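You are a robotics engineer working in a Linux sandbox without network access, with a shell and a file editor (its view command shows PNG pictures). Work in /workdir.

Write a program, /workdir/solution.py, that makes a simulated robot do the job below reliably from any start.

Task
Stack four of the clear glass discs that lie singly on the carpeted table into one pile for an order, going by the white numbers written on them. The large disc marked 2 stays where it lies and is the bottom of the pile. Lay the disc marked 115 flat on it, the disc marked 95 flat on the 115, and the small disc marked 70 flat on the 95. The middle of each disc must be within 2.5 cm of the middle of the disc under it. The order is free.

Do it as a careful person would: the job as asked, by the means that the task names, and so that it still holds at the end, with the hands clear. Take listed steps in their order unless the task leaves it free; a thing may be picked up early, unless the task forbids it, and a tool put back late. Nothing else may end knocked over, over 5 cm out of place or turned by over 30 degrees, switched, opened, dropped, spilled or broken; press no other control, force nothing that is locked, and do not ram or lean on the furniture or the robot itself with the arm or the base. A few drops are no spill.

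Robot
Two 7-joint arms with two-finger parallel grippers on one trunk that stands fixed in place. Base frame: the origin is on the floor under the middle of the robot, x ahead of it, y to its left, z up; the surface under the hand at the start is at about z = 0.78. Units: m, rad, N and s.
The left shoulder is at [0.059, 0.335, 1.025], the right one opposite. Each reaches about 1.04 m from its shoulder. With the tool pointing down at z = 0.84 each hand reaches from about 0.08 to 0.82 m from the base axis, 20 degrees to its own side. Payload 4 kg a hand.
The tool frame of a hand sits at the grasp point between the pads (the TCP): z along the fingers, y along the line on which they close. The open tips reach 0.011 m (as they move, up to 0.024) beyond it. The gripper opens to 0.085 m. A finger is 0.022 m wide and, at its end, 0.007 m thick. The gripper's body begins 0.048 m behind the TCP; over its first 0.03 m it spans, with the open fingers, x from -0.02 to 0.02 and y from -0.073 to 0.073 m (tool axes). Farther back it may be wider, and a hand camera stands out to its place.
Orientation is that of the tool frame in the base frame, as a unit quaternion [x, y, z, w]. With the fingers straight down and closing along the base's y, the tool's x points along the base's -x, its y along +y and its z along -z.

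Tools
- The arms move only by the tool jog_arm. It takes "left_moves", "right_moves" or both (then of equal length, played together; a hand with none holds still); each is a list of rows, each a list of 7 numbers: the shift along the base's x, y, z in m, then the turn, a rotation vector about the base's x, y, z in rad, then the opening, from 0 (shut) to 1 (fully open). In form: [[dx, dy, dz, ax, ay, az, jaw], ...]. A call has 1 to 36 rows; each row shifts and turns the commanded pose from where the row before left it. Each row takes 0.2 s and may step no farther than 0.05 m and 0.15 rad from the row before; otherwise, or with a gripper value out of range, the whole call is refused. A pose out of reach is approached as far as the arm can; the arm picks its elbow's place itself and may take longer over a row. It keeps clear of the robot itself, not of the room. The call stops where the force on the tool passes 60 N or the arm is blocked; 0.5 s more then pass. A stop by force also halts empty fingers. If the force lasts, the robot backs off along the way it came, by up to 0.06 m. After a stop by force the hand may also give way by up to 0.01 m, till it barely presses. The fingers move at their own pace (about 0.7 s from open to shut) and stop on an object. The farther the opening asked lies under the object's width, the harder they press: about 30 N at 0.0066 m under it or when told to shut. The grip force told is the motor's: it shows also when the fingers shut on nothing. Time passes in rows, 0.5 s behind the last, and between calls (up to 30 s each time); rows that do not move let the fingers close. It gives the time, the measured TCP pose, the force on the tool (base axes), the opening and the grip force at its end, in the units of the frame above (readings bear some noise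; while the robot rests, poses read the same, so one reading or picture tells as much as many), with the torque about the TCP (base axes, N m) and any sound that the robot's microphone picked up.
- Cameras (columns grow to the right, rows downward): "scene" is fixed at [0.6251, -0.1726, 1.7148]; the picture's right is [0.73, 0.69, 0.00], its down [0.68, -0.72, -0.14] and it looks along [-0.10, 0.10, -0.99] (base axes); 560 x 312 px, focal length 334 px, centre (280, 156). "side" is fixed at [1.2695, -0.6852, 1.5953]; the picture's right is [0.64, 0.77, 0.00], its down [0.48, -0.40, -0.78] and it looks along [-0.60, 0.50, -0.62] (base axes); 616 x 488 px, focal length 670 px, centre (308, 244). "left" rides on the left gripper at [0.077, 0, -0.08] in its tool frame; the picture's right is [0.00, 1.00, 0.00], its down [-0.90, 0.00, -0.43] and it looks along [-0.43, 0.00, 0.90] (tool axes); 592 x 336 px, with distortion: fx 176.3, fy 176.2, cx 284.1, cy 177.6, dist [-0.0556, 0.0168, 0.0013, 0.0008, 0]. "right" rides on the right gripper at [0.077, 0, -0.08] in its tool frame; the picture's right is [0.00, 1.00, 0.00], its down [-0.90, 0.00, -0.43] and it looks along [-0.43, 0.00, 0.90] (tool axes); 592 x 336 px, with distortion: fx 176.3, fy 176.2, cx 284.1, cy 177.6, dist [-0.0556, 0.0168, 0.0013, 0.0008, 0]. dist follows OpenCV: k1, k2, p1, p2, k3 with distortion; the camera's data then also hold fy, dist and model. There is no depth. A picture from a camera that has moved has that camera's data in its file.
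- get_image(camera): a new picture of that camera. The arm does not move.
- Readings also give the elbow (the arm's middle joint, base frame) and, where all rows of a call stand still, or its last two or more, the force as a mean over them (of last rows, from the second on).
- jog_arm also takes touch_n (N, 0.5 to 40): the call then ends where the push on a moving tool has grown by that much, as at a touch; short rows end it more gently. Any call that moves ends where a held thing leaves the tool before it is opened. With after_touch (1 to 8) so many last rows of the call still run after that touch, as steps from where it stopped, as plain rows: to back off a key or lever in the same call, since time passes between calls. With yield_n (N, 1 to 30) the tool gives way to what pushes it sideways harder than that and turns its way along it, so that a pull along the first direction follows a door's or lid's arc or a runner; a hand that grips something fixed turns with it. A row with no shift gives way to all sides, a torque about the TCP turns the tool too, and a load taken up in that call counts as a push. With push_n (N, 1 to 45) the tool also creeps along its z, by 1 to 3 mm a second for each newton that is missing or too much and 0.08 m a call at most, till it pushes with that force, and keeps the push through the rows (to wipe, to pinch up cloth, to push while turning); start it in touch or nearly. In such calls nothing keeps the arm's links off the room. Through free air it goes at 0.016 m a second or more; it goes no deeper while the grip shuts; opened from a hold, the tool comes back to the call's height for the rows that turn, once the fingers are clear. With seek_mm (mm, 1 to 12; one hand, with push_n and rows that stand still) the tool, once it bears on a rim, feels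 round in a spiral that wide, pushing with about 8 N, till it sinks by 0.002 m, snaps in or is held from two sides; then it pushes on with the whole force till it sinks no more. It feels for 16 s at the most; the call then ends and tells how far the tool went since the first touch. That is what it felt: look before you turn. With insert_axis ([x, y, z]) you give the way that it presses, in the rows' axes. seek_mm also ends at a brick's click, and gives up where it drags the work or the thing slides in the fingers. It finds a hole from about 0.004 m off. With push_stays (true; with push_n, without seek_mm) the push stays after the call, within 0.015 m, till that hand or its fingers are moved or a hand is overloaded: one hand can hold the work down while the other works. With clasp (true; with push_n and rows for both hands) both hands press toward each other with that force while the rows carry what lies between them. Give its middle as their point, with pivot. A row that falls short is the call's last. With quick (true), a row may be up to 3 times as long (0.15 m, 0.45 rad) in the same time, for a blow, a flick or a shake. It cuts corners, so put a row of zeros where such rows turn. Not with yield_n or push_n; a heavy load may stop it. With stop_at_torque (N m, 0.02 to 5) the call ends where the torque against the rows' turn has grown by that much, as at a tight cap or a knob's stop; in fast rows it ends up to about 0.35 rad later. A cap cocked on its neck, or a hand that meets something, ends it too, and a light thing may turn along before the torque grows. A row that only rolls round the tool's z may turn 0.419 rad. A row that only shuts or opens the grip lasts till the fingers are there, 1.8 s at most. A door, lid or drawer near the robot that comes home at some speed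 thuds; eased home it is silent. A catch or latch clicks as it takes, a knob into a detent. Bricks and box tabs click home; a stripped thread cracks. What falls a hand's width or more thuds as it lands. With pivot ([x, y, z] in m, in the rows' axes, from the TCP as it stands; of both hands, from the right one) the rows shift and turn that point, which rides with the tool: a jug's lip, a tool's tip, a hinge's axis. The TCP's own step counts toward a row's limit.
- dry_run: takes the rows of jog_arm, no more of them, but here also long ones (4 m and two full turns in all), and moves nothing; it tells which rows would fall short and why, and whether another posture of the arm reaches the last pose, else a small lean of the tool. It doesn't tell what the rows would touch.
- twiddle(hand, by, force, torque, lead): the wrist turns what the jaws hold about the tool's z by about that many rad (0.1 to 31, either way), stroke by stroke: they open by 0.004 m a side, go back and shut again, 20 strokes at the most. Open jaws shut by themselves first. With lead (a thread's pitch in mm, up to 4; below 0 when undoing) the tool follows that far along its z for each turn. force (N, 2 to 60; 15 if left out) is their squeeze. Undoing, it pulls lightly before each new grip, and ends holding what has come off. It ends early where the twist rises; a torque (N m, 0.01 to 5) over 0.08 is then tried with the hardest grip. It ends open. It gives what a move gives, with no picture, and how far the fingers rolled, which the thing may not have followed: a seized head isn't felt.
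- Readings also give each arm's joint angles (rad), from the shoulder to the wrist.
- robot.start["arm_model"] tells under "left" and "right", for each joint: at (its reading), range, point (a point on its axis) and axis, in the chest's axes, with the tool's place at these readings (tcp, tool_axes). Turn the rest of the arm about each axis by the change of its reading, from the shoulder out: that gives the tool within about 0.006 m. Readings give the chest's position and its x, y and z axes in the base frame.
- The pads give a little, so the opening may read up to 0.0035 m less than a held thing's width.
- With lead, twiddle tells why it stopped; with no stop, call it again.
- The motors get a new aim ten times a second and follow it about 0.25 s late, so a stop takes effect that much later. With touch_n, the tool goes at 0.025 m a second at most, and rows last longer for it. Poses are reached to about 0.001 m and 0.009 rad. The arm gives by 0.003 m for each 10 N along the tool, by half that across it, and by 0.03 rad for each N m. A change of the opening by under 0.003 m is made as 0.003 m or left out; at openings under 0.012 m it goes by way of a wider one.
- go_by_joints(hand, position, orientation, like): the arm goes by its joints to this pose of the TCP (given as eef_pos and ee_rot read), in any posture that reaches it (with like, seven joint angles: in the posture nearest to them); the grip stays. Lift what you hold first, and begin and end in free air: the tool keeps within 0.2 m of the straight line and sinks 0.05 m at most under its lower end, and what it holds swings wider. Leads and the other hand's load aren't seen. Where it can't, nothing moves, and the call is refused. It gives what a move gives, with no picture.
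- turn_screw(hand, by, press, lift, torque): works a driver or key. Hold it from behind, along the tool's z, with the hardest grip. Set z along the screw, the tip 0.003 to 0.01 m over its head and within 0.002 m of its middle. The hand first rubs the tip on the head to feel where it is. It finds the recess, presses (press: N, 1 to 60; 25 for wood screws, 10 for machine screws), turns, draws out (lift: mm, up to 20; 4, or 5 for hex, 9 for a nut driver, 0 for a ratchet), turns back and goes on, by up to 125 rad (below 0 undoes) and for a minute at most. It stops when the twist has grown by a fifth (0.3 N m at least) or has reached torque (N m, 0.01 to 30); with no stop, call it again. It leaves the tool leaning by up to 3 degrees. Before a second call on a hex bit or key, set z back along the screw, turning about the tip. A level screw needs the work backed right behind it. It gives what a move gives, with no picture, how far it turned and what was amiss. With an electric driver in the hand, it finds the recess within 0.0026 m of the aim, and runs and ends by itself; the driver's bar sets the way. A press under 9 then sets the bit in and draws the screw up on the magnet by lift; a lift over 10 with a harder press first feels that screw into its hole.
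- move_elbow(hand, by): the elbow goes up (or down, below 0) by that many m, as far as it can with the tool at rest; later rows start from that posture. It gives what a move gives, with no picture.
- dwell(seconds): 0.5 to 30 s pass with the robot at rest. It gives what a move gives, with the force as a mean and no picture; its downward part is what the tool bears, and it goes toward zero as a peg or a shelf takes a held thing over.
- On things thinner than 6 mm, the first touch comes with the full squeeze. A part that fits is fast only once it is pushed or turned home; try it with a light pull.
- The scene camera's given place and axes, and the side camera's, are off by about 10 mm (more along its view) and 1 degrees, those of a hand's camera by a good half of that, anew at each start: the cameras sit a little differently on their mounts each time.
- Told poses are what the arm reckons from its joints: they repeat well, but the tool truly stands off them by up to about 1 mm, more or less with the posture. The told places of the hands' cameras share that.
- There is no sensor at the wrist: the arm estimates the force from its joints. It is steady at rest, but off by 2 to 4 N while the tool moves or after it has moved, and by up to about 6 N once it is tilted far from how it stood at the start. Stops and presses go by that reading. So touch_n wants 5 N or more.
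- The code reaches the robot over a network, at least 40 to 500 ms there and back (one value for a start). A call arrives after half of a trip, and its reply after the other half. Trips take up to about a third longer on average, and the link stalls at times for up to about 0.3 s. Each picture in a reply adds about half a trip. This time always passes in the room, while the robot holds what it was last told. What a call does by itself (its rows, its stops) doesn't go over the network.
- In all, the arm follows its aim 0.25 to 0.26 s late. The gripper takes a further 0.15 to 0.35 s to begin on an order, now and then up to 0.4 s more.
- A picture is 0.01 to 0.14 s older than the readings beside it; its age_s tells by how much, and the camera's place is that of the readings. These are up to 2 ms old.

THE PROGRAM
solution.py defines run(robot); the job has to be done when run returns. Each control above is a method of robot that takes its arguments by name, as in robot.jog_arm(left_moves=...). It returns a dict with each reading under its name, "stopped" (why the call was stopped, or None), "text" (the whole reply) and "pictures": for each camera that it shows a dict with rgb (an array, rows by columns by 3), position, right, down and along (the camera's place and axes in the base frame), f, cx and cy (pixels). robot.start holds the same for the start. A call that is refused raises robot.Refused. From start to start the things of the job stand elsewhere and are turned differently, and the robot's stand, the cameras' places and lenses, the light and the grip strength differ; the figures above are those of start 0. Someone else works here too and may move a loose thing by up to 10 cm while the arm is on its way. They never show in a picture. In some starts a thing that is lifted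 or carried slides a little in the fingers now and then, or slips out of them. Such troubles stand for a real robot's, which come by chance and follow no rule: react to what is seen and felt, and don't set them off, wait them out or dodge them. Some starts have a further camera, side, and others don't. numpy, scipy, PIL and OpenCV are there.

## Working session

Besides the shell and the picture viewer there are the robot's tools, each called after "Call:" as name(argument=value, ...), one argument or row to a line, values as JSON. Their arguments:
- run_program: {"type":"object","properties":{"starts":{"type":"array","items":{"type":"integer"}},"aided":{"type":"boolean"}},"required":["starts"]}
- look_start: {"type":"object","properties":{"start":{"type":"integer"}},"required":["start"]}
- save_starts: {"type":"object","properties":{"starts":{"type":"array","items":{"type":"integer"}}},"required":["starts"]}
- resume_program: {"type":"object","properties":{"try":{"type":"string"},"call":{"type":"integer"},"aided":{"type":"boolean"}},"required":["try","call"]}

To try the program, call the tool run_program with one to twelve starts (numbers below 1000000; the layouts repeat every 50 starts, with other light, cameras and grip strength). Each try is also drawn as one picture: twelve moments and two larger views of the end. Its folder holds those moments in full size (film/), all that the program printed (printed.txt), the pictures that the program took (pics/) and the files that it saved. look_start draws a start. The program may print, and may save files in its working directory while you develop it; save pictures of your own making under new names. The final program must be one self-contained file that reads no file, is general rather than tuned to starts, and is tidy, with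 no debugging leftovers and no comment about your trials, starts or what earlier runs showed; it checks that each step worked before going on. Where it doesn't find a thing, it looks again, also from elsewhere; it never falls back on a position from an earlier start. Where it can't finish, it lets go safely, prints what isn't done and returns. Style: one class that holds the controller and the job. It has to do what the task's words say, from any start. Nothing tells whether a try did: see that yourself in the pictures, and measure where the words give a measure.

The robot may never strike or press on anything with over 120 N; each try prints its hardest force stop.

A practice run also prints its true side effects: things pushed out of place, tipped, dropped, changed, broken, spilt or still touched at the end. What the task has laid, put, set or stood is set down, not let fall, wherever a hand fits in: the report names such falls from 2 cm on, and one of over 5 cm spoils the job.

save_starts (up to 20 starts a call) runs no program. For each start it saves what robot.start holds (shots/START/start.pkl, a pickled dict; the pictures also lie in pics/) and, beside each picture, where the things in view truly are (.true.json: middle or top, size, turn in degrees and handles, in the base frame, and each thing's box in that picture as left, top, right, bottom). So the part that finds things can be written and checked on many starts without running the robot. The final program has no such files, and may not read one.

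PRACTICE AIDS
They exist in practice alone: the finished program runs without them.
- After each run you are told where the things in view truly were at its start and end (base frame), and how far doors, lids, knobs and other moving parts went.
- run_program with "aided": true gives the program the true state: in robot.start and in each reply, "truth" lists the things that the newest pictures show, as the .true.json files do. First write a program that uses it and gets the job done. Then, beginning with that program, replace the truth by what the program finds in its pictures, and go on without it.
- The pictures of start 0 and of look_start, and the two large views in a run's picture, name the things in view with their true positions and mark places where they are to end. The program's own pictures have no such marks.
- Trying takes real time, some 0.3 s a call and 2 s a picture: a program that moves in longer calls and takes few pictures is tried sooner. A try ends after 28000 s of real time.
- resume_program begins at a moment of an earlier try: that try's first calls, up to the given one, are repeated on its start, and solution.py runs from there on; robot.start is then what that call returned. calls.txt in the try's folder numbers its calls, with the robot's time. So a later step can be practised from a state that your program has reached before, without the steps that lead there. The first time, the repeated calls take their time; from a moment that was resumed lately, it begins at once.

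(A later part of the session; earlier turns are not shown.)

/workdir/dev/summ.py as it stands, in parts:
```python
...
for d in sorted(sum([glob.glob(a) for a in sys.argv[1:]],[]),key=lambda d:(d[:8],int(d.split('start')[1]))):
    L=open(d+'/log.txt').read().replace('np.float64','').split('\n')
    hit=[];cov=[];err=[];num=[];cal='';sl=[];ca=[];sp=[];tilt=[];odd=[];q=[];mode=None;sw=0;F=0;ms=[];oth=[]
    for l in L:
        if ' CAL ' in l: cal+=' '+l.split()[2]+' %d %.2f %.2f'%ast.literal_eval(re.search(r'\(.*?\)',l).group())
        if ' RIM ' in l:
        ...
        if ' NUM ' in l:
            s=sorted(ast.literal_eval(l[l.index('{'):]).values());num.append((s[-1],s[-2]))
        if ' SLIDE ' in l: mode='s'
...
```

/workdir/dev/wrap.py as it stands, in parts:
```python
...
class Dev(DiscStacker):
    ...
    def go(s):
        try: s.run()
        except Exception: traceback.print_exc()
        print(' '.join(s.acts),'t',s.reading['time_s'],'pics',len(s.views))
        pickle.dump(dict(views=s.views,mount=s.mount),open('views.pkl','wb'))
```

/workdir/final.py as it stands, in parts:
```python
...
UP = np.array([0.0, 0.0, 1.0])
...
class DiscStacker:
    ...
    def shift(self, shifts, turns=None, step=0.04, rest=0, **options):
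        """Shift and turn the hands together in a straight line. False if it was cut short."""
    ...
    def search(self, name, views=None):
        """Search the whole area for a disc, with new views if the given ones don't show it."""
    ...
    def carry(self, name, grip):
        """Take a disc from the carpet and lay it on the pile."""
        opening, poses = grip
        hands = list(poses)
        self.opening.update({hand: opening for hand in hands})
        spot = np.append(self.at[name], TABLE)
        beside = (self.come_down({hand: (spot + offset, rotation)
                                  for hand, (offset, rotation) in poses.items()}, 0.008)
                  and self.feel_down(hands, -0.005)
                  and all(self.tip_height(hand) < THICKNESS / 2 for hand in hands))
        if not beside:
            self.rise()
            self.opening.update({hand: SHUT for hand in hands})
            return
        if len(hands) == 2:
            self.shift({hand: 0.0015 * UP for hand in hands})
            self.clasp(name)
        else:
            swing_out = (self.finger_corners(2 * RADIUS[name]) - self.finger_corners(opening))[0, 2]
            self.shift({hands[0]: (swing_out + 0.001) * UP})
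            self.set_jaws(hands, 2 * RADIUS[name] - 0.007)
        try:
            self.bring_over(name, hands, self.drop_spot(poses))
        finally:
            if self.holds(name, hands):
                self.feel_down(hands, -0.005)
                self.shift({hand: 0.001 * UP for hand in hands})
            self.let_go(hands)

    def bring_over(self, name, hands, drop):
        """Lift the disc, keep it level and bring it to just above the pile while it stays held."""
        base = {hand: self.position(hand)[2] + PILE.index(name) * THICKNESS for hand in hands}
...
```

Call:
run_program(
  starts=[30,31,32,33,34,35,36,37,38,39],
)

```text
start 30: the program ran to its end; ended at 345 s after 250 calls; force stops 0; side effects: none; picture: runs/020_start30/film.png
truly, at the start (base frame, m): raw glass disc middle [0.662, -0.245, 0.782], turned 46.0 degrees; raw glass disc middle [0.58, 0.0, 0.782], turned -90.0 degrees; seamed glass disc middle [0.536, 0.171, 0.782], turned -102.0 degrees; seamed glass disc middle [0.811, -0.04, 0.782], turned 166.0 degrees
truly, at the end (base frame, m): raw glass disc middle [0.579, 0.001, 0.787], turned 53.0 degrees; raw glass disc middle [0.58, 0.0, 0.782], turned -90.0 degrees; seamed glass disc middle [0.578, 0.001, 0.792], turned -102.0 degrees; seamed glass disc middle [0.578, 0.002, 0.797], turned 166.0 degrees; curled sandpaper middle [0.871, -0.432, 0.801], its own corners [[0.908, -0.457, 0.83], [0.833, -0.41, 0.83], [0.842, -0.394, 0.81], [0.918, -0.44, 0.809]], 36% lying open
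Disc 115 lies on 2, 2 mm off.
Disc 95 lies on 115, 1 mm off.
Disc 70 lies on 95, 1 mm off.

start 31: the program ran to its end; ended at 352 s after 251 calls; force stops 0; side effects: none; picture: runs/020_start31/film.png
truly, at the start (base frame, m): raw glass disc middle [0.652, -0.249, 0.782], turned 172.0 degrees; raw glass disc middle [0.567, 0.052, 0.782], turned -78.0 degrees; seamed glass disc middle [0.581, 0.212, 0.782], turned -128.0 degrees; seamed glass disc middle [0.829, 0.031, 0.782], turned -77.0 degrees
truly, at the end (base frame, m): raw glass disc middle [0.567, 0.052, 0.787], turned 170.0 degrees; raw glass disc middle [0.567, 0.052, 0.782], turned -78.0 degrees; seamed glass disc middle [0.566, 0.052, 0.792], turned -129.0 degrees; seamed glass disc middle [0.566, 0.053, 0.797], turned -77.0 degrees; curled sandpaper middle [0.871, -0.382, 0.801], its own corners [[0.908, -0.407, 0.83], [0.833, -0.36, 0.83], [0.842, -0.344, 0.81], [0.918, -0.39, 0.809]], 36% lying open; crumpled tissue middle [0.784, -0.55, 0.796], its own corners [[0.755, -0.525, 0.78], [0.761, -0.579, 0.792], [0.806, -0.57, 0.78], [0.81, -0.54, 0.79]], 26% lying open
Disc 115 lies on 2, 1 mm off.
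Disc 95 lies on 115, 1 mm off.
Disc 70 lies on 95, 1 mm off.

start 32: the program ran to its end; ended at 334 s after 241 calls; force stops 0; side effects: none; picture: runs/020_start32/film.png
truly, at the start (base frame, m): raw glass disc middle [0.596, -0.323, 0.782], turned 159.0 degrees; raw glass disc middle [0.567, -0.089, 0.782], turned -4.0 degrees; seamed glass disc middle [0.636, 0.096, 0.782], turned 77.0 degrees; seamed glass disc middle [0.874, -0.143, 0.782], turned 53.0 degrees; curled sandpaper middle [0.871, -0.482, 0.801], its own corners [[0.908, -0.507, 0.83], [0.833, -0.46, 0.83], [0.842, -0.444, 0.81], [0.917, -0.49, 0.809]], 36% lying open; crumpled tissue middle [0.784, -0.65, 0.796], its own corners [[0.755, -0.625, 0.78], [0.761, -0.679, 0.792], [0.805, -0.67, 0.78], [0.81, -0.64, 0.79]], 26% lying open
truly, at the end (base frame, m): raw glass disc middle [0.566, -0.089, 0.787], turned 161.0 degrees; raw glass disc middle [0.567, -0.089, 0.782], turned -4.0 degrees; seamed glass disc middle [0.564, -0.089, 0.792], turned 77.0 degrees; seamed glass disc middle [0.58, -0.093, 0.797], turned 50.0 degrees; curled sandpaper middle [0.871, -0.482, 0.801], its own corners [[0.908, -0.507, 0.83], [0.833, -0.46, 0.83], [0.842, -0.444, 0.81], [0.917, -0.49, 0.809]], 36% lying open; raw glass disc middle [0.92, 0.414, 0.792], turned -10.0 degrees; raw glass disc middle [0.92, 0.417, 0.787], turned -50.0 degrees; raw glass disc middle [0.92, 0.42, 0.782], turned -90.0 degrees
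Disc 115 lies on 2, 1 mm off.
Disc 95 lies on 115, 2 mm off.
Disc 70 lies on 95, 16 mm off.

start 33: the program ran to its end; ended at 342 s after 236 calls; force stops 0; side effects: none; picture: runs/020_start33/film.png
truly, at the start (base frame, m): raw glass disc middle [0.669, -0.237, 0.782], turned 90.0 degrees; raw glass disc middle [0.58, 0.0, 0.782], turned -90.0 degrees; seamed glass disc middle [0.584, 0.159, 0.782], turned 61.0 degrees; seamed glass disc middle [0.753, -0.025, 0.782], turned 83.0 degrees
truly, at the end (base frame, m): raw glass disc middle [0.579, 0.001, 0.787], turned 93.0 degrees; raw glass disc middle [0.58, 0.0, 0.782], turned -90.0 degrees; seamed glass disc middle [0.578, 0.003, 0.792], turned 61.0 degrees; seamed glass disc middle [0.578, 0.002, 0.797], turned 81.0 degrees; curled sandpaper middle [0.871, -0.432, 0.801], its own corners [[0.908, -0.457, 0.83], [0.833, -0.41, 0.83], [0.842, -0.394, 0.81], [0.917, -0.44, 0.809]], 36% lying open
Disc 115 lies on 2, 2 mm off.
Disc 95 lies on 115, 2 mm off.
Disc 70 lies on 95, 1 mm off.

start 34: the program ran to its end; ended at 425 s after 273 calls; force stops 0; side effects: none; picture: runs/020_start34/film.png
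truly, at the start (base frame, m): raw glass disc middle [0.591, -0.303, 0.782], turned -126.0 degrees; raw glass disc middle [0.53, 0.0, 0.782], turned -90.0 degrees; seamed glass disc middle [0.674, 0.152, 0.782], turned -24.0 degrees; seamed glass disc middle [0.757, -0.023, 0.782], turned 33.0 degrees
truly, at the end (base frame, m): raw glass disc middle [0.529, 0.001, 0.787], turned -124.0 degrees; raw glass disc middle [0.53, 0.0, 0.782], turned -90.0 degrees; seamed glass disc middle [0.527, 0.0, 0.792], turned -26.0 degrees; seamed glass disc middle [0.528, -0.001, 0.797], turned 33.0 degrees; curled sandpaper middle [0.821, -0.432, 0.801], its own corners [[0.858, -0.457, 0.83], [0.783, -0.41, 0.83], [0.792, -0.394, 0.81], [0.867, -0.44, 0.809]], 36% lying open; crumpled tissue middle [0.734, -0.6, 0.796], its own corners [[0.705, -0.575, 0.78], [0.711, -0.629, 0.792], [0.756, -0.62, 0.78], [0.76, -0.59, 0.79]], 26% lying open; raw glass disc middle [0.87, 0.464, 0.792], turned -10.0 degrees; raw glass disc middle [0.87, 0.467, 0.787], turned -50.0 degrees; raw glass disc middle [0.87, 0.47, 0.782], turned -90.0 degrees
Disc 115 lies on 2, 2 mm off.
Disc 95 lies on 115, 1 mm off.
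Disc 70 lies on 95, 2 mm off.

start 35: the program ran to its end; ended at 402 s after 274 calls; force stops 0; side effects: none; picture: runs/020_start35/film.png
truly, at the start (base frame, m): raw glass disc middle [0.618, -0.3, 0.782], turned 113.0 degrees; raw glass disc middle [0.53, 0.0, 0.782], turned -90.0 degrees; seamed glass disc middle [0.506, 0.133, 0.782], turned 6.0 degrees; seamed glass disc middle [0.74, -0.042, 0.782], turned 83.0 degrees; curled sandpaper middle [0.821, -0.432, 0.801], its own corners [[0.858, -0.457, 0.83], [0.783, -0.41, 0.83], [0.792, -0.394, 0.81], [0.867, -0.44, 0.809]], 36% lying open; crumpled tissue middle [0.734, -0.6, 0.796], its own corners [[0.705, -0.575, 0.78], [0.711, -0.629, 0.792], [0.756, -0.62, 0.78], [0.76, -0.59, 0.79]], 26% lying open
truly, at the end (base frame, m): raw glass disc middle [0.529, 0.001, 0.787], turned 126.0 degrees; raw glass disc middle [0.53, 0.0, 0.782], turned -90.0 degrees; seamed glass disc middle [0.528, 0.001, 0.792], turned 7.0 degrees; seamed glass disc middle [0.527, 0.002, 0.797], turned 84.0 degrees; curled sandpaper middle [0.821, -0.432, 0.801], its own corners [[0.858, -0.457, 0.83], [0.783, -0.41, 0.83], [0.792, -0.394, 0.81], [0.867, -0.44, 0.809]], 36% lying open; crumpled tissue middle [0.734, -0.6, 0.796], its own corners [[0.705, -0.575, 0.78], [0.711, -0.629, 0.792], [0.756, -0.62, 0.78], [0.76, -0.59, 0.79]], 26% lying open; raw glass disc middle [0.87, 0.464, 0.792], turned -10.0 degrees; raw glass disc middle [0.87, 0.467, 0.787], turned -50.0 degrees; raw glass disc middle [0.87, 0.47, 0.782], turned -90.0 degrees
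Disc 115 lies on 2, 2 mm off.
Disc 95 lies on 115, 1 mm off.
Disc 70 lies on 95, 1 mm off.

start 36: the program ran to its end; ended at 428 s after 253 calls; force stops 0; side effects: none; picture: runs/020_start36/film.png
truly, at the start (base frame, m): raw glass disc middle [0.732, -0.306, 0.782], turned 84.0 degrees; raw glass disc middle [0.63, -0.05, 0.782], turned -90.0 degrees; seamed glass disc middle [0.623, 0.12, 0.782], turned -86.0 degrees; seamed glass disc middle [0.864, -0.09, 0.782], turned 127.0 degrees
truly, at the end (base frame, m): raw glass disc middle [0.629, -0.049, 0.787], turned 87.0 degrees; raw glass disc middle [0.63, -0.05, 0.782], turned -90.0 degrees; seamed glass disc middle [0.627, -0.049, 0.792], turned -86.0 degrees; seamed glass disc middle [0.628, -0.048, 0.797], turned 127.0 degrees
Disc 115 lies on 2, 1 mm off.
Disc 95 lies on 115, 2 mm off.
Disc 70 lies on 95, 1 mm off.

start 37: the program ran to its end; ended at 342 s after 249 calls; force stops 0; side effects: none; picture: runs/020_start37/film.png
truly, at the start (base frame, m): raw glass disc middle [0.679, -0.286, 0.782], turned 44.0 degrees; raw glass disc middle [0.58, 0.0, 0.782], turned -90.0 degrees; seamed glass disc middle [0.609, 0.146, 0.782], turned -1.0 degrees; seamed glass disc middle [0.829, -0.025, 0.782], turned 23.0 degrees; curled sandpaper middle [0.871, -0.432, 0.801], its own corners [[0.908, -0.457, 0.83], [0.833, -0.41, 0.83], [0.842, -0.394, 0.81], [0.917, -0.44, 0.809]], 36% lying open; crumpled tissue middle [0.784, -0.6, 0.796], its own corners [[0.755, -0.575, 0.78], [0.761, -0.629, 0.792], [0.806, -0.62, 0.78], [0.81, -0.59, 0.79]], 26% lying open
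truly, at the end (base frame, m): raw glass disc middle [0.579, 0.0, 0.787], turned 59.0 degrees; raw glass disc middle [0.58, 0.0, 0.782], turned -90.0 degrees; seamed glass disc middle [0.577, 0.001, 0.792], turned -2.0 degrees; seamed glass disc middle [0.576, 0.001, 0.797], turned 23.0 degrees; curled sandpaper middle [0.871, -0.432, 0.801], its own corners [[0.908, -0.457, 0.83], [0.833, -0.41, 0.83], [0.842, -0.394, 0.81], [0.917, -0.44, 0.809]], 36% lying open; crumpled tissue middle [0.784, -0.6, 0.796], its own corners [[0.755, -0.575, 0.78], [0.761, -0.629, 0.792], [0.806, -0.62, 0.78], [0.81, -0.59, 0.79]], 26% lying open
Disc 115 lies on 2, 1 mm off.
Disc 95 lies on 115, 3 mm off.
Disc 70 lies on 95, 1 mm off.

start 38: the program ran to its end; ended at 357 s after 276 calls; force stops 0; side effects: none; picture: runs/020_start38/film.png
truly, at the start (base frame, m): raw glass disc middle [0.725, -0.259, 0.782], turned -36.0 degrees; raw glass disc middle [0.58, 0.0, 0.782], turned -90.0 degrees; seamed glass disc middle [0.686, 0.133, 0.782], turned 3.0 degrees; seamed glass disc middle [0.77, -0.05, 0.782], turned -90.0 degrees; curled sandpaper middle [0.871, -0.432, 0.801], its own corners [[0.908, -0.457, 0.83], [0.833, -0.41, 0.83], [0.842, -0.394, 0.81], [0.917, -0.44, 0.809]], 36% lying open; crumpled tissue middle [0.784, -0.6, 0.796], its own corners [[0.755, -0.575, 0.78], [0.761, -0.629, 0.792], [0.806, -0.62, 0.78], [0.81, -0.59, 0.79]], 26% lying open
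truly, at the end (base frame, m): raw glass disc middle [0.579, 0.0, 0.787], turned -27.0 degrees; raw glass disc middle [0.58, 0.0, 0.782], turned -90.0 degrees; seamed glass disc middle [0.579, -0.001, 0.792], turned 4.0 degrees; seamed glass disc middle [0.579, -0.001, 0.797], turned -90.0 degrees; curled sandpaper middle [0.871, -0.432, 0.801], its own corners [[0.908, -0.457, 0.83], [0.833, -0.41, 0.83], [0.842, -0.394, 0.81], [0.917, -0.44, 0.809]], 36% lying open; crumpled tissue middle [0.784, -0.6, 0.796], its own corners [[0.755, -0.575, 0.78], [0.761, -0.629, 0.792], [0.806, -0.62, 0.78], [0.81, -0.59, 0.79]], 26% lying open
Disc 115 lies on 2, 1 mm off.
Disc 95 lies on 115, 1 mm off.
Disc 70 lies on 95, 1 mm off.

start 39: the program ran to its end; ended at 361 s after 281 calls; force stops 0; side effects: none; picture: runs/020_start39/film.png
truly, at the start (base frame, m): raw glass disc middle [0.655, -0.236, 0.782], turned 63.0 degrees; raw glass disc middle [0.63, 0.05, 0.782], turned -90.0 degrees; seamed glass disc middle [0.651, 0.213, 0.782], turned 118.0 degrees; seamed glass disc middle [0.827, 0.032, 0.782], turned 132.0 degrees
truly, at the end (base frame, m): raw glass disc middle [0.628, 0.051, 0.787], turned 68.0 degrees; raw glass disc middle [0.63, 0.05, 0.782], turned -90.0 degrees; seamed glass disc middle [0.627, 0.051, 0.792], turned 118.0 degrees; seamed glass disc middle [0.628, 0.051, 0.797], turned 132.0 degrees; crumpled tissue middle [0.834, -0.55, 0.796], its own corners [[0.805, -0.525, 0.78], [0.811, -0.58, 0.792], [0.856, -0.57, 0.78], [0.86, -0.54, 0.79]], 26% lying open; curled sandpaper middle [0.921, -0.382, 0.801], its own corners [[0.958, -0.407, 0.83], [0.883, -0.36, 0.83], [0.892, -0.344, 0.81], [0.967,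 -0.39, 0.809]], 36% lying open
Disc 115 lies on 2, 2 mm off.
Disc 95 lies on 115, 2 mm off.
Disc 70 lies on 95, 1 mm off.
```

```bash
cd /workdir && ls runs/020_start32; tail -n 28 runs/020_start32/calls.txt | cut -c1-220; grep -il "left the tool" runs/020_*/calls.txt; grep -c . runs/020_*/calls.txt | head -3
```

```text
calls.txt
film
film.png
pics
printed.txt
solution.py
214 299.6 s jog_arm
215 301.0 s jog_arm
216 302.4 s jog_arm
217 303.2 s jog_arm
218 304.1 s jog_arm
219 304.9 s jog_arm
220 305.7 s jog_arm
221 306.5 s jog_arm
222 307.3 s jog_arm
223 308.3 s jog_arm
224 309.1 s jog_arm
225 309.9 s jog_arm
226 310.7 s jog_arm
227 311.5 s jog_arm
228 313.9 s jog_arm
229 315.6 s jog_arm
230 316.4 s jog_arm
231 318.4 s jog_arm
232 320.5 s jog_arm
233 322.5 s jog_arm
234 324.2 s jog_arm
235 326.2 s jog_arm
236 327.5 s jog_arm
237 328.5 s jog_arm
238 330.0 s jog_arm
239 331.1 s dwell
240 331.2 s get_image
241 334.2 s jog_arm
runs/020_start30/calls.txt:250
runs/020_start31/calls.txt:251
runs/020_start32/calls.txt:241
```

View /workdir/runs/020_start32/film.png

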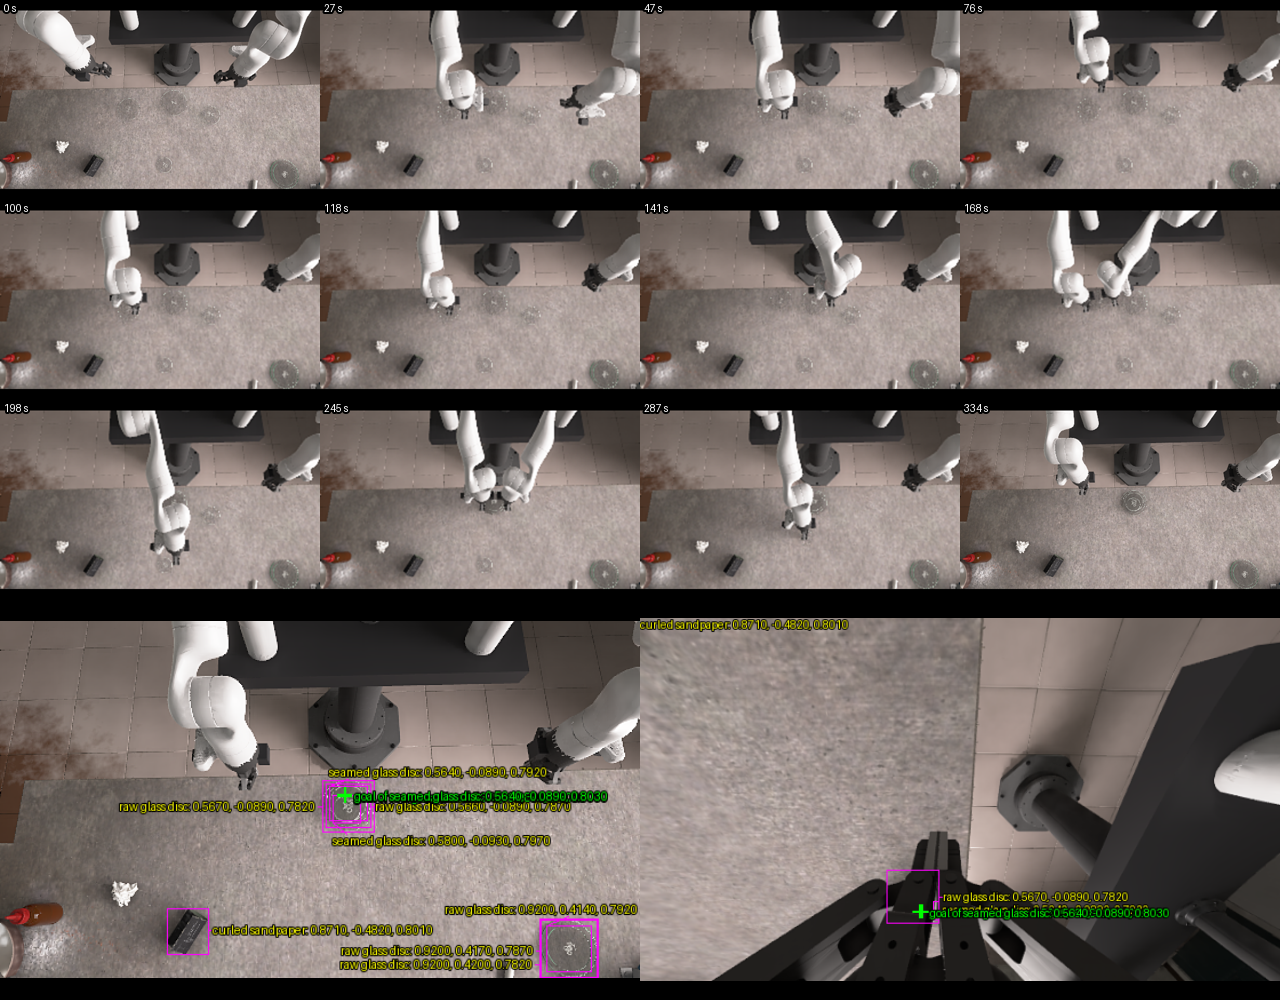

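```bash
cd /workdir && cp solution.py dev/solution_v20.py && cat > solution.py <<'E'
def run(robot):
    s=robot.start
    print(s.get("stopped"), s["right_opening"], s["right_eef_pos"])
E
```

```text
(no output)
```

Call:
resume_program(
  try="020_start32",
  call=235,
)

```text
start 32: the program ran to its end; ended at 326 s after 0 calls; force stops 0; side effects: none; picture: runs/021_start32/film.png
truly, at the start (base frame, m): raw glass disc middle [0.596, -0.323, 0.782], turned 159.0 degrees; raw glass disc middle [0.567, -0.089, 0.782], turned -4.0 degrees; seamed glass disc middle [0.636, 0.096, 0.782], turned 77.0 degrees; seamed glass disc middle [0.874, -0.143, 0.782], turned 53.0 degrees; curled sandpaper middle [0.871, -0.482, 0.801], its own corners [[0.908, -0.507, 0.83], [0.833, -0.46, 0.83], [0.842, -0.444, 0.81], [0.917, -0.49, 0.809]], 36% lying open; crumpled tissue middle [0.784, -0.65, 0.796], its own corners [[0.755, -0.625, 0.78], [0.761, -0.679, 0.792], [0.805, -0.67, 0.78], [0.81, -0.64, 0.79]], 26% lying open
truly, at the end (base frame, m): raw glass disc middle [0.566, -0.089, 0.787], turned 161.0 degrees; raw glass disc middle [0.567, -0.089, 0.782], turned -4.0 degrees; seamed glass disc middle [0.564, -0.089, 0.792], turned 77.0 degrees; seamed glass disc middle [0.58, -0.093, 0.797], turned 50.0 degrees; raw glass disc middle [0.92, 0.414, 0.792], turned -10.0 degrees; raw glass disc middle [0.92, 0.417, 0.787], turned -50.0 degrees; raw glass disc middle [0.92, 0.42, 0.782], turned -90.0 degrees
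None 0.0848 [0.5675, -0.0905, 0.8229]
```

Call:
resume_program(
  try="020_start32",
  call=234,
)

```text
start 32: the program ran to its end; ended at 324 s after 0 calls; force stops 0; side effects: none; picture: runs/022_start32/film.png
truly, at the start (base frame, m): raw glass disc middle [0.596, -0.323, 0.782], turned 159.0 degrees; raw glass disc middle [0.567, -0.089, 0.782], turned -4.0 degrees; seamed glass disc middle [0.636, 0.096, 0.782], turned 77.0 degrees; seamed glass disc middle [0.874, -0.143, 0.782], turned 53.0 degrees; curled sandpaper middle [0.871, -0.482, 0.801], its own corners [[0.908, -0.507, 0.83], [0.833, -0.46, 0.83], [0.842, -0.444, 0.81], [0.917, -0.49, 0.809]], 36% lying open; crumpled tissue middle [0.784, -0.65, 0.796], its own corners [[0.755, -0.625, 0.78], [0.761, -0.679, 0.792], [0.805, -0.67, 0.78], [0.81, -0.64, 0.79]], 26% lying open
truly, at the end (base frame, m): raw glass disc middle [0.566, -0.089, 0.787], turned 161.0 degrees; raw glass disc middle [0.567, -0.089, 0.782], turned -4.0 degrees; seamed glass disc middle [0.564, -0.089, 0.792], turned 77.0 degrees; seamed glass disc middle [0.58, -0.093, 0.797], turned 50.0 degrees; raw glass disc middle [0.92, 0.414, 0.792], turned -10.0 degrees; raw glass disc middle [0.92, 0.417, 0.787], turned -50.0 degrees; raw glass disc middle [0.92, 0.42, 0.782], turned -90.0 degrees
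stopped in row 7 (right hand): the held thing left the tool; the commanded pose is now the measured one 0.0588 [0.5675, -0.0903, 0.8226]
```

```bash
cd /workdir && python3 - <<'E'
s=open('final.py').read()
a='''                self.shift({hand: 0.001 * UP for hand in hands})
            self.let_go(hands)
'''
assert s.count(a)==1
s=s.replace(a,'''                self.shift({hand: 0.001 * UP for hand in hands})
            else:
                print(f"Disc {name} is not held; looking for it again.")
            self.let_go(hands)
''')
open('final.py','w').write(s)
s=open('dev/summ.py').read()
s=s.replace("""cal+=' '+l.split()[2]+' %d %.2f %.2f'%ast.literal_eval(re.search(r'\\(.*?\\)',l).group())""","cal+=' '+l.split()[2]")
s=s.replace("s=sorted(ast.literal_eval(l[l.index('{'):]).values())","s=sorted(list(ast.literal_eval(l[l.index('{'):]).values()) or [0,0])")
open('dev/summ.py','w').write(s)
E
cat > dev/drop.py <<'E'
from wrap import *
import glob
SC={}
class Drop(Dev):
    """let discs fall short of the pile on purpose"""
    def __init__(s,robot):
        super().__init__(robot); s.lost=False
        for d in glob.glob('/workdir/shots/*'):
            if np.allclose(pickle.load(open(d+'/start.pkl','rb'))['left_eef_pos'],s.robot.start['left_eef_pos'],atol=2e-4): s.plan={k:list(v) for k,v in SC[int(d.split('/')[-1])].items()}
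    def holds(s,name,hands): return not s.lost and super().holds(name,hands)
    def let_go(s,hands): super().let_go(hands); s.lost=False
    def bring_over(s,name,hands,drop):
        if not s.plan.get(name): return super().bring_over(name,hands,drop)
        d=s.plan[name].pop(0); u=s.at[name]-drop; drop=drop+u/np.linalg.norm(u)*d/1000
        s.acts.append(f'[drop{d}]')
        super().bring_over(name,hands,drop); s.shift({h:0.007*UP for h in hands}); s.lost=True
E
cat > solution.py <<'E'
import sys; sys.path.insert(0,'/workdir/dev')
from drop import *
SC.update({0:{'115':[66],'95':[56],'70':[46,75]},12:{'115':[100],'95':[70],'70':[55,90]},16:{'115':[58],'95':[50,100],'70':[40]},20:{'115':[82],'95':[85],'70':[62,50]},27:{'115':[118],'95':[62],'70':[43,68,98]}})
def run(robot): Drop(robot).go()
E
```

```text
(no output)
```

Call:
run_program(
  starts=[0,12,16,20,27],
  aided=true,
)

```text
start 0: the program ran to its end; ended at 1089 s after 908 calls; force stops 0; side effects: none; picture: runs/023_start0/film.png
truly, at the start (base frame, m): raw glass disc middle [0.618, -0.301, 0.782], turned -134.0 degrees; raw glass disc middle [0.53, 0.0, 0.782], turned -90.0 degrees; seamed glass disc middle [0.682, 0.129, 0.782], turned 64.0 degrees; seamed glass disc middle [0.798, -0.058, 0.782], turned 0.0 degrees
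truly, at the end (base frame, m): raw glass disc middle [0.529, 0.001, 0.787], turned -126.0 degrees; raw glass disc middle [0.53, 0.0, 0.782], turned -90.0 degrees; seamed glass disc middle [0.528, 0.001, 0.792], turned 62.0 degrees; seamed glass disc middle [0.529, 0.0, 0.797], turned 6.0 degrees; curled sandpaper middle [0.821, -0.432, 0.801], its own corners [[0.858, -0.457, 0.83], [0.783, -0.41, 0.83], [0.792, -0.394, 0.81], [0.867, -0.44, 0.809]], 36% lying open; raw glass disc middle [0.87, 0.464, 0.792], turned -10.0 degrees; raw glass disc middle [0.87, 0.467, 0.787], turned -50.0 degrees; raw glass disc middle [0.87, 0.47, 0.782], turned -90.0 degrees
Disc 115 is not held; looking for it again.
Disc 95 is not held; looking for it again.
Disc 70 is not held; looking for it again.
Disc 70 is not held; looking for it again.
Disc 115 lies on 2, 1 mm off.
Disc 95 lies on 115, 1 mm off.
Disc 70 lies on 95, 1 mm off.
s115 c115 [drop66] s115 c115 s95 c95 [drop56] s95 c95 s70 c70 [drop46] s70 s70 s70 s70 s70 s70 s70 s70 s70 s70 s70 c70 [drop75] s70 c70 t 1089.2 pics 92

start 12: the program ran to its end; ended at 831 s after 709 calls; force stops 0; side effects: none; picture: runs/023_start12/film.png
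truly, at the start (base frame, m): raw glass disc middle [0.674, -0.294, 0.782], turned 108.0 degrees; raw glass disc middle [0.63, 0.0, 0.782], turned -90.0 degrees; seamed glass disc middle [0.694, 0.161, 0.782], turned 89.0 degrees; seamed glass disc middle [0.875, -0.039, 0.782], turned 89.0 degrees
truly, at the end (base frame, m): raw glass disc middle [0.628, 0.001, 0.787], turned 110.0 degrees; raw glass disc middle [0.63, 0.0, 0.782], turned -90.0 degrees; seamed glass disc middle [0.627, 0.001, 0.792], turned 89.0 degrees; seamed glass disc middle [0.627, 0.002, 0.797], turned 83.0 degrees; curled sandpaper middle [0.921, -0.432, 0.801], its own corners [[0.958, -0.457, 0.83], [0.883, -0.41, 0.83], [0.892, -0.394, 0.81], [0.968, -0.44, 0.809]], 36% lying open
Disc 115 is not held; looking for it again.
Disc 95 is not held; looking for it again.
Disc 70 is not held; looking for it again.
Disc 70 is not held; looking for it again.
Disc 70 is not held; looking for it again.
Disc 115 lies on 2, 2 mm off.
Disc 95 lies on 115, 2 mm off.
Disc 70 lies on 95, 1 mm off.
s115 c115 [drop100] s115 c115 s95 c95 [drop70] s95 c95 s70 c70 [drop55] s70 s70 s70 c70 [drop90] s70 c70 s70 c70 t 831.4 pics 73

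start 16: the program ran to its end; ended at 580 s after 446 calls; force stops 0; side effects: none; picture: runs/023_start16/film.png
truly, at the start (base frame, m): raw glass disc middle [0.698, -0.302, 0.782], turned -53.0 degrees; raw glass disc middle [0.613, -0.032, 0.782], turned -178.0 degrees; seamed glass disc middle [0.545, 0.142, 0.782], turned 124.0 degrees; seamed glass disc middle [0.858, -0.075, 0.782], turned 103.0 degrees
truly, at the end (base frame, m): raw glass disc middle [0.613, -0.033, 0.787], turned -47.0 degrees; raw glass disc middle [0.613, -0.032, 0.782], turned -178.0 degrees; seamed glass disc middle [0.611, -0.033, 0.792], turned 125.0 degrees; seamed glass disc middle [0.611, -0.034, 0.797], turned 105.0 degrees; curled sandpaper middle [0.871, -0.482, 0.801], its own corners [[0.908, -0.507, 0.83], [0.833, -0.46, 0.83], [0.842, -0.444, 0.81], [0.917, -0.49, 0.809]], 36% lying open; raw glass disc middle [0.92, 0.414, 0.792], turned -10.0 degrees; raw glass disc middle [0.92, 0.417, 0.787], turned -50.0 degrees; raw glass disc middle [0.92, 0.42, 0.782], turned -90.0 degrees
Disc 115 is not held; looking for it again.
Disc 95 is not held; looking for it again.
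Disc 95 is not held; looking for it again.
Disc 70 is not held; looking for it again.
Disc 115 lies on 2, 1 mm off.
Disc 95 lies on 115, 2 mm off.
Disc 70 lies on 95, 1 mm off.
s115 c115 [drop58] s115 c95 [drop50] s95 c95 [drop100] s95 c95 s70 c70 [drop40] s70 t 579.5 pics 53

start 20: the program ran to its end; ended at 944 s after 712 calls; force stops 0; side effects: none; picture: runs/023_start20/film.png
truly, at the start (base frame, m): raw glass disc middle [0.675, -0.205, 0.782], turned 48.0 degrees; raw glass disc middle [0.58, 0.027, 0.782], turned -176.0 degrees; seamed glass disc middle [0.527, 0.204, 0.782], turned -165.0 degrees; seamed glass disc middle [0.793, 0.0, 0.782], turned -63.0 degrees
truly, at the end (base frame, m): raw glass disc middle [0.579, 0.027, 0.787], turned 54.0 degrees; raw glass disc middle [0.58, 0.027, 0.782], turned -177.0 degrees; seamed glass disc middle [0.577, 0.027, 0.792], turned -165.0 degrees; seamed glass disc middle [0.577, 0.026, 0.797], turned -64.0 degrees; crumpled tissue middle [0.784, -0.55, 0.796], its own corners [[0.755, -0.525, 0.78], [0.761, -0.579, 0.792], [0.806, -0.57, 0.78], [0.81, -0.54, 0.79]], 26% lying open; curled sandpaper middle [0.871, -0.382, 0.801], its own corners [[0.908, -0.407, 0.83], [0.833, -0.36, 0.83], [0.842, -0.344, 0.81], [0.918, -0.39, 0.809]], 36% lying open
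Disc 115 is not held; looking for it again.
Disc 95 is not held; looking for it again.
Disc 70 is not held; looking for it again.
Disc 70 is not held; looking for it again.
Disc 115 lies on 2, 1 mm off.
Disc 95 lies on 115, 2 mm off.
Disc 70 lies on 95, 1 mm off.
s115 c115 [drop82] s115 c115 c95 [drop85] s95 c95 s70 c70 [drop62] s70 s70 s70 s70 c70 [drop50] s70 s70 s70 c70 t 943.7 pics 75

start 27: the program ran to its end; ended at 1093 s after 787 calls; force stops 0; side effects: none; picture: runs/023_start27/film.png
truly, at the start (base frame, m): raw glass disc middle [0.608, -0.333, 0.782], turned -11.0 degrees; raw glass disc middle [0.58, -0.05, 0.782], turned -90.0 degrees; seamed glass disc middle [0.63, 0.105, 0.782], turned 53.0 degrees; seamed glass disc middle [0.815, -0.087, 0.782], turned 89.0 degrees; curled sandpaper middle [0.871, -0.482, 0.801], its own corners [[0.908, -0.507, 0.83], [0.833, -0.46, 0.83], [0.842, -0.444, 0.81], [0.917, -0.49, 0.809]], 36% lying open
truly, at the end (base frame, m): raw glass disc middle [0.578, -0.049, 0.787], turned -10.0 degrees; raw glass disc middle [0.58, -0.05, 0.782], turned -90.0 degrees; seamed glass disc middle [0.577, -0.047, 0.792], turned 54.0 degrees; seamed glass disc middle [0.578, -0.048, 0.797], turned 93.0 degrees; curled sandpaper middle [0.871, -0.482, 0.801], its own corners [[0.908, -0.507, 0.83], [0.833, -0.46, 0.83], [0.842, -0.444, 0.81], [0.917, -0.49, 0.809]], 36% lying open
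Disc 115 is not held; looking for it again.
Disc 95 is not held; looking for it again.
Disc 70 is not held; looking for it again.
Disc 70 is not held; looking for it again.
Disc 70 is not held; looking for it again.
Disc 115 lies on 2, 2 mm off.
Disc 95 lies on 115, 2 mm off.
Disc 70 lies on 95, 1 mm off.
s115 c115 [drop118] s115 c115 c95 [drop62] s95 c95 s70 c70 [drop43] s70 s70 s70 s70 c70 [drop68] s70 s70 s70 c70 [drop98] s70 c70 t 1092.3 pics 79
```

```bash
cd /workdir && cp solution.py dev/solution_droptest.py && cp final.py solution.py && awk '/CARRY 70/{f=1} f' runs/023_start0/log.txt | grep -E "SLIDE|CARRY|FELT|RIM 70|stopped|short" | sed -E "s/\{'(left|right)'.*//; s/others.*//; s/np.float64//g" | cut -c1-150 | head -44
```

```text
[508.6] CARRY 70 [ 0.6889 -0.0546] 
[523.8] FELT True [(-0.1)]
[552.8] RIM 70 view 52 n 1 [ 0.5848 -0.0175  0.7876] hit 1.00 cov 1.00 err [-0.2  1.5 -5.4] 
[552.8] SLIDE 70 [ 0.5848 -0.0175] [ 0.635  -0.0751]
[570.3] FELT True [(13.7)]
[585.1] RIM 70 view 54 n 1 [ 0.5977 -0.034   0.796 ] hit 1.00 cov 1.00 err [0.7 0.  6. ] 
[587.7] RIM 70 view 55 n 1 [ 0.5969 -0.0329  0.7898] hit 1.00 cov 1.00 err [-0.1  1.1 -0.2] 
[587.7] SLIDE 70 [ 0.5969 -0.0329] [ 0.635  -0.0742]
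[606.5] FELT True [(10.9)]
[621.3] RIM 70 view 57 n 1 [ 0.5978 -0.0342  0.7961] hit 1.00 cov 1.00 err [-0.2 -0.2  6.1] 
[623.9] RIM 70 view 58 n 1 [ 0.5972 -0.0327  0.7898] hit 1.00 cov 1.00 err [-0.8  1.3 -0.2] 
[623.9] SLIDE 70 [ 0.5972 -0.0327] [ 0.635 -0.075]
[643.7] FELT True [(11.0)]
[657.9] RIM 70 view 60 n 1 [ 0.5979 -0.0349  0.7959] hit 1.00 cov 1.00 err [-0.1  0.1  5.9] 
[660.5] RIM 70 view 61 n 1 [ 0.5969 -0.0334  0.7896] hit 1.00 cov 1.00 err [-1.1  1.6 -0.4] 
[660.5] SLIDE 70 [ 0.5969 -0.0334] [ 0.635  -0.0742]
[680.2] FELT True [(10.9)]
[696.8] RIM 70 view 63 n 1 [ 0.5984 -0.0353  0.7955] hit 1.00 cov 1.00 err [ 0.4 -0.3  5.5] 
[699.3] RIM 70 view 64 n 1 [ 0.5976 -0.0337  0.7898] hit 1.00 cov 1.00 err [-0.4  1.3 -0.2] 
[699.3] SLIDE 70 [ 0.5976 -0.0337] [ 0.635  -0.0752]
[719.9] FELT True [(10.7)]
[734.1] RIM 70 view 66 n 1 [ 0.5987 -0.0352  0.7953] hit 1.00 cov 1.00 err [0.7 0.8 5.3] 
[737.4] RIM 70 view 67 n 1 [ 0.5978 -0.034   0.7897] hit 1.00 cov 1.00 err [-0.2  2.  -0.3] 
[737.4] SLIDE 70 [ 0.5978 -0.034 ] [ 0.635  -0.0743]
[757.2] FELT True [(10.6)]
[772.8] RIM 70 view 69 n 1 [ 0.5992 -0.0359  0.796 ] hit 1.00 cov 1.00 err [0.2 0.1 6. ] 
[776.1] RIM 70 view 70 n 1 [ 0.5981 -0.0344  0.7898] hit 1.00 cov 1.00 err [-0.9  1.6 -0.2] 
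[776.1] SLIDE 70 [ 0.5981 -0.0344] [ 0.635  -0.0751]
[794.2] FELT True [(10.9)]
[809.0] RIM 70 view 72 n 1 [ 0.5993 -0.0358  0.7954] hit 1.00 cov 1.00 err [0.3 0.2 5.4] 
[812.3] RIM 70 view 73 n 1 [ 0.5985 -0.0347  0.7903] hit 1.00 cov 1.00 err [-0.5  1.3  0.3] 
[812.3] SLIDE 70 [ 0.5985 -0.0347] [ 0.635  -0.0742]
[831.2] FELT True [(10.7)]
[848.3] RIM 70 view 75 n 1 [ 0.6001 -0.0364  0.7958] hit 1.00 cov 1.00 err [1.1 0.6 5.8] 
[851.6] RIM 70 view 76 n 1 [ 0.5992 -0.0351  0.7898] hit 1.00 cov 1.00 err [ 0.2  1.9 -0.2] 
[851.6] SLIDE 70 [ 0.5992 -0.0351] [ 0.635  -0.0751]
[871.6] FELT True [(10.3)]
[885.1] RIM 70 view 78 n 1 [ 0.6003 -0.0367  0.7955] hit 1.00 cov 1.00 err [0.3 0.3 5.5] 
[888.4] RIM 70 view 79 n 1 [ 0.5992 -0.0352  0.7898] hit 1.00 cov 1.00 err [-0.8  1.8 -0.2] 
[888.4] SLIDE 70 [ 0.5992 -0.0352] [ 0.635  -0.0741]
[908.3] FELT True [(10.3)]
[924.7] RIM 70 view 81 n 1 [ 0.6007 -0.0369  0.7954] hit 1.00 cov 1.00 err [0.7 0.1 5.4] 
[928.0] RIM 70 view 82 n 1 [ 0.5997 -0.0358  0.7896] hit 1.00 cov 1.00 err [-0.3  1.2 -0.4] 
[928.0] SLIDE 70 [ 0.5997 -0.0358] [ 0.635 -0.075]
```

```bash
cd /workdir && awk '/SLIDE 70/{n++} n==4' runs/023_start0/log.txt | grep -v RIM | cut -c1-130 | head -40
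```

```text
[623.9] SLIDE 70 [ 0.5972 -0.0327] [ 0.635 -0.075]
[625.4]   mv l d[-0.5  0.5 -0.3] p[0.5196 0.3104 0.9399] F[ 3.6 -0.4 -3.8] o0.0 r d[  8.2 -71.  -34.4] p[ 0.6065 -0.0426  0.8711] 
[625.4] travel True [0.058, 0.457, 0.026, 1.621, -0.01, 1.065, -1.602] [0.443, 0.881, -0.087, 1.058, 0.07, 1.203, -2.091]
[626.4]   mv r d[ -0.   -0.5 -25.3] p[ 0.606  -0.0435  0.8447] F[-0.2  0.9 -1. ] o0.0  
[627.8]   mv r d[  0.5   0.4 -13.9] p[ 0.6066 -0.0433  0.8312] F[ 1.  -0.3  0.8] o0.0  
[628.9]   mv r d[-0. -0. -1.] p[ 0.6066 -0.0435  0.8301] F[0.5 0.4 1.1] o0.0  
[629.7]   mv r d[-0. -0. -1.] p[ 0.6064 -0.0435  0.8289] F[0.5 0.3 1.2] o0.0  
[630.5]   mv r d[-0. -0. -1.] p[ 0.6065 -0.0435  0.828 ] F[ 0.6 -0.3  1.3] o0.0  
[631.4]   mv r d[-0. -0. -1.] p[ 0.6065 -0.0436  0.8267] F[0.3 0.2 0.8] o0.0  
[632.2]   mv r d[-0. -0. -1.] p[ 0.6066 -0.0434  0.8258] F[-0.5  0.2  0.2] o0.0  
[633.0]   mv r d[-0. -0. -1.] p[ 0.6067 -0.0436  0.8248] F[-0.4  0.3  0. ] o0.0  
[633.9]   mv r d[-0. -0. -1.] p[ 0.6067 -0.0433  0.8238] F[ 0.3 -0.3 -1.1] o0.0  
[634.7]   mv r d[-0. -0. -1.] p[ 0.6066 -0.0433  0.8227] F[-0.2 -0.4 -0.7] o0.0  
[635.5]   mv r d[-0. -0. -1.] p[ 0.6065 -0.0433  0.8218] F[-0.6 -0.2 -1.3] o0.0  
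[636.4]   mv r d[-0. -0. -1.] p[ 0.6066 -0.0433  0.8209] F[-0.3  0.  -0.1] o0.0  
[637.2]   mv r d[-0. -0. -1.] p[ 0.6066 -0.0433  0.8198] F[-0.4  0.1 -1.8] o0.0  
[638.0]   mv r d[-0. -0. -1.] p[ 0.6065 -0.0432  0.8197] F[-0.4  0.  -1.6] o0.0  
[638.8]   mv r d[-0. -0. -1.] p[ 0.6064 -0.0433  0.8186] F[-0.2  0.2 -0.1] o0.0  
[639.6]   mv r d[-0. -0. -1.] p[ 0.6067 -0.0431  0.8171] F[-0.3  0.2  0.5] o0.0  
[640.5]   mv r d[-0. -0. -1.] p[ 0.6067 -0.0434  0.8162] F[0.2 0.6 0.4] o0.0  
[642.0]   mv r d[-0. -0. -1.] p[ 0.6065 -0.0436  0.8157] F[0.  0.7 1.9] o0.0  
[642.9]   mv r d[-0. -0. -1.] p[ 0.6064 -0.0437  0.8157] F[-1.   0.1  3.7] o0.0  
[643.7]   mv r d[-0. -0. -1.] p[ 0.6064 -0.0436  0.8158] F[-1.5 -0.3  5.3] o0.0  
[643.7] FELT True [np.float64(11.0)]
[645.9]   mv r d[ 12.6 -14.1  -1. ] p[ 0.6194 -0.0574  0.8117] F[-0.2  0.6 -0.8] o0.0  
[647.3]   mv r d[ 12.6 -14.1  -4.1] p[ 0.6322 -0.0706  0.8083] F[-0.2 -0.3 -0.5] o0.0  
[648.8]   mv r d[ 12.6 -14.1  -3.4] p[ 0.6454 -0.0849  0.8049] F[-0.4  1.   0.2] o0.0  
[650.0]   mv r d[ 0.  0. 15.] p[ 0.6447 -0.085   0.8207] F[ 0.1  0.  -2.2] o0.0  
[651.2]   mv r d[ 0.   0.  49.3] p[ 0.6455 -0.0849  0.8696] F[ 0.5 -0.7 -0.7] o0.0  
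[653.6]   mv l d[ 0.3 -0.3  0. ] p[0.5204 0.3097 0.9399] F[ 3.7  0.4 -3.1] o0.0 r d[-114.8  146.9   35.4] p[0.5305 0.0609 0.9041] 
[653.6] travel True [0.054, 0.454, 0.023, 1.627, -0.017, 1.056, -1.597] [0.649, 0.838, -0.098, 1.038, 0.079, 1.269, -2.307]
[656.7]   mv l d[-0.4  0.3  0.2] p[0.5205 0.3097 0.9399] F[ 1.7 -0.1 -2.1] o0.0 r d[104.6 -74.    0.7] p[ 0.6349 -0.0135  0.9048] 
[656.7] travel True [0.054, 0.463, 0.024, 1.614, -0.017, 1.073, -1.597] [0.475, 0.97, -0.079, 0.757, 0.065, 1.417, -2.098]
[659.4]   mv l d[-0.4  0.3  0.2] p[0.5195 0.3106 0.9401] F[ 1.5  0.1 -0.8] o0.0 r d[-37.4  40.4   0.2] p[0.5977 0.0273 0.9057] F[-
[659.4] travel True [0.059, 0.456, 0.026, 1.623, -0.01, 1.063, -1.602] [0.559, 0.934, -0.073, 0.834, 0.061, 1.377, -2.183]
```

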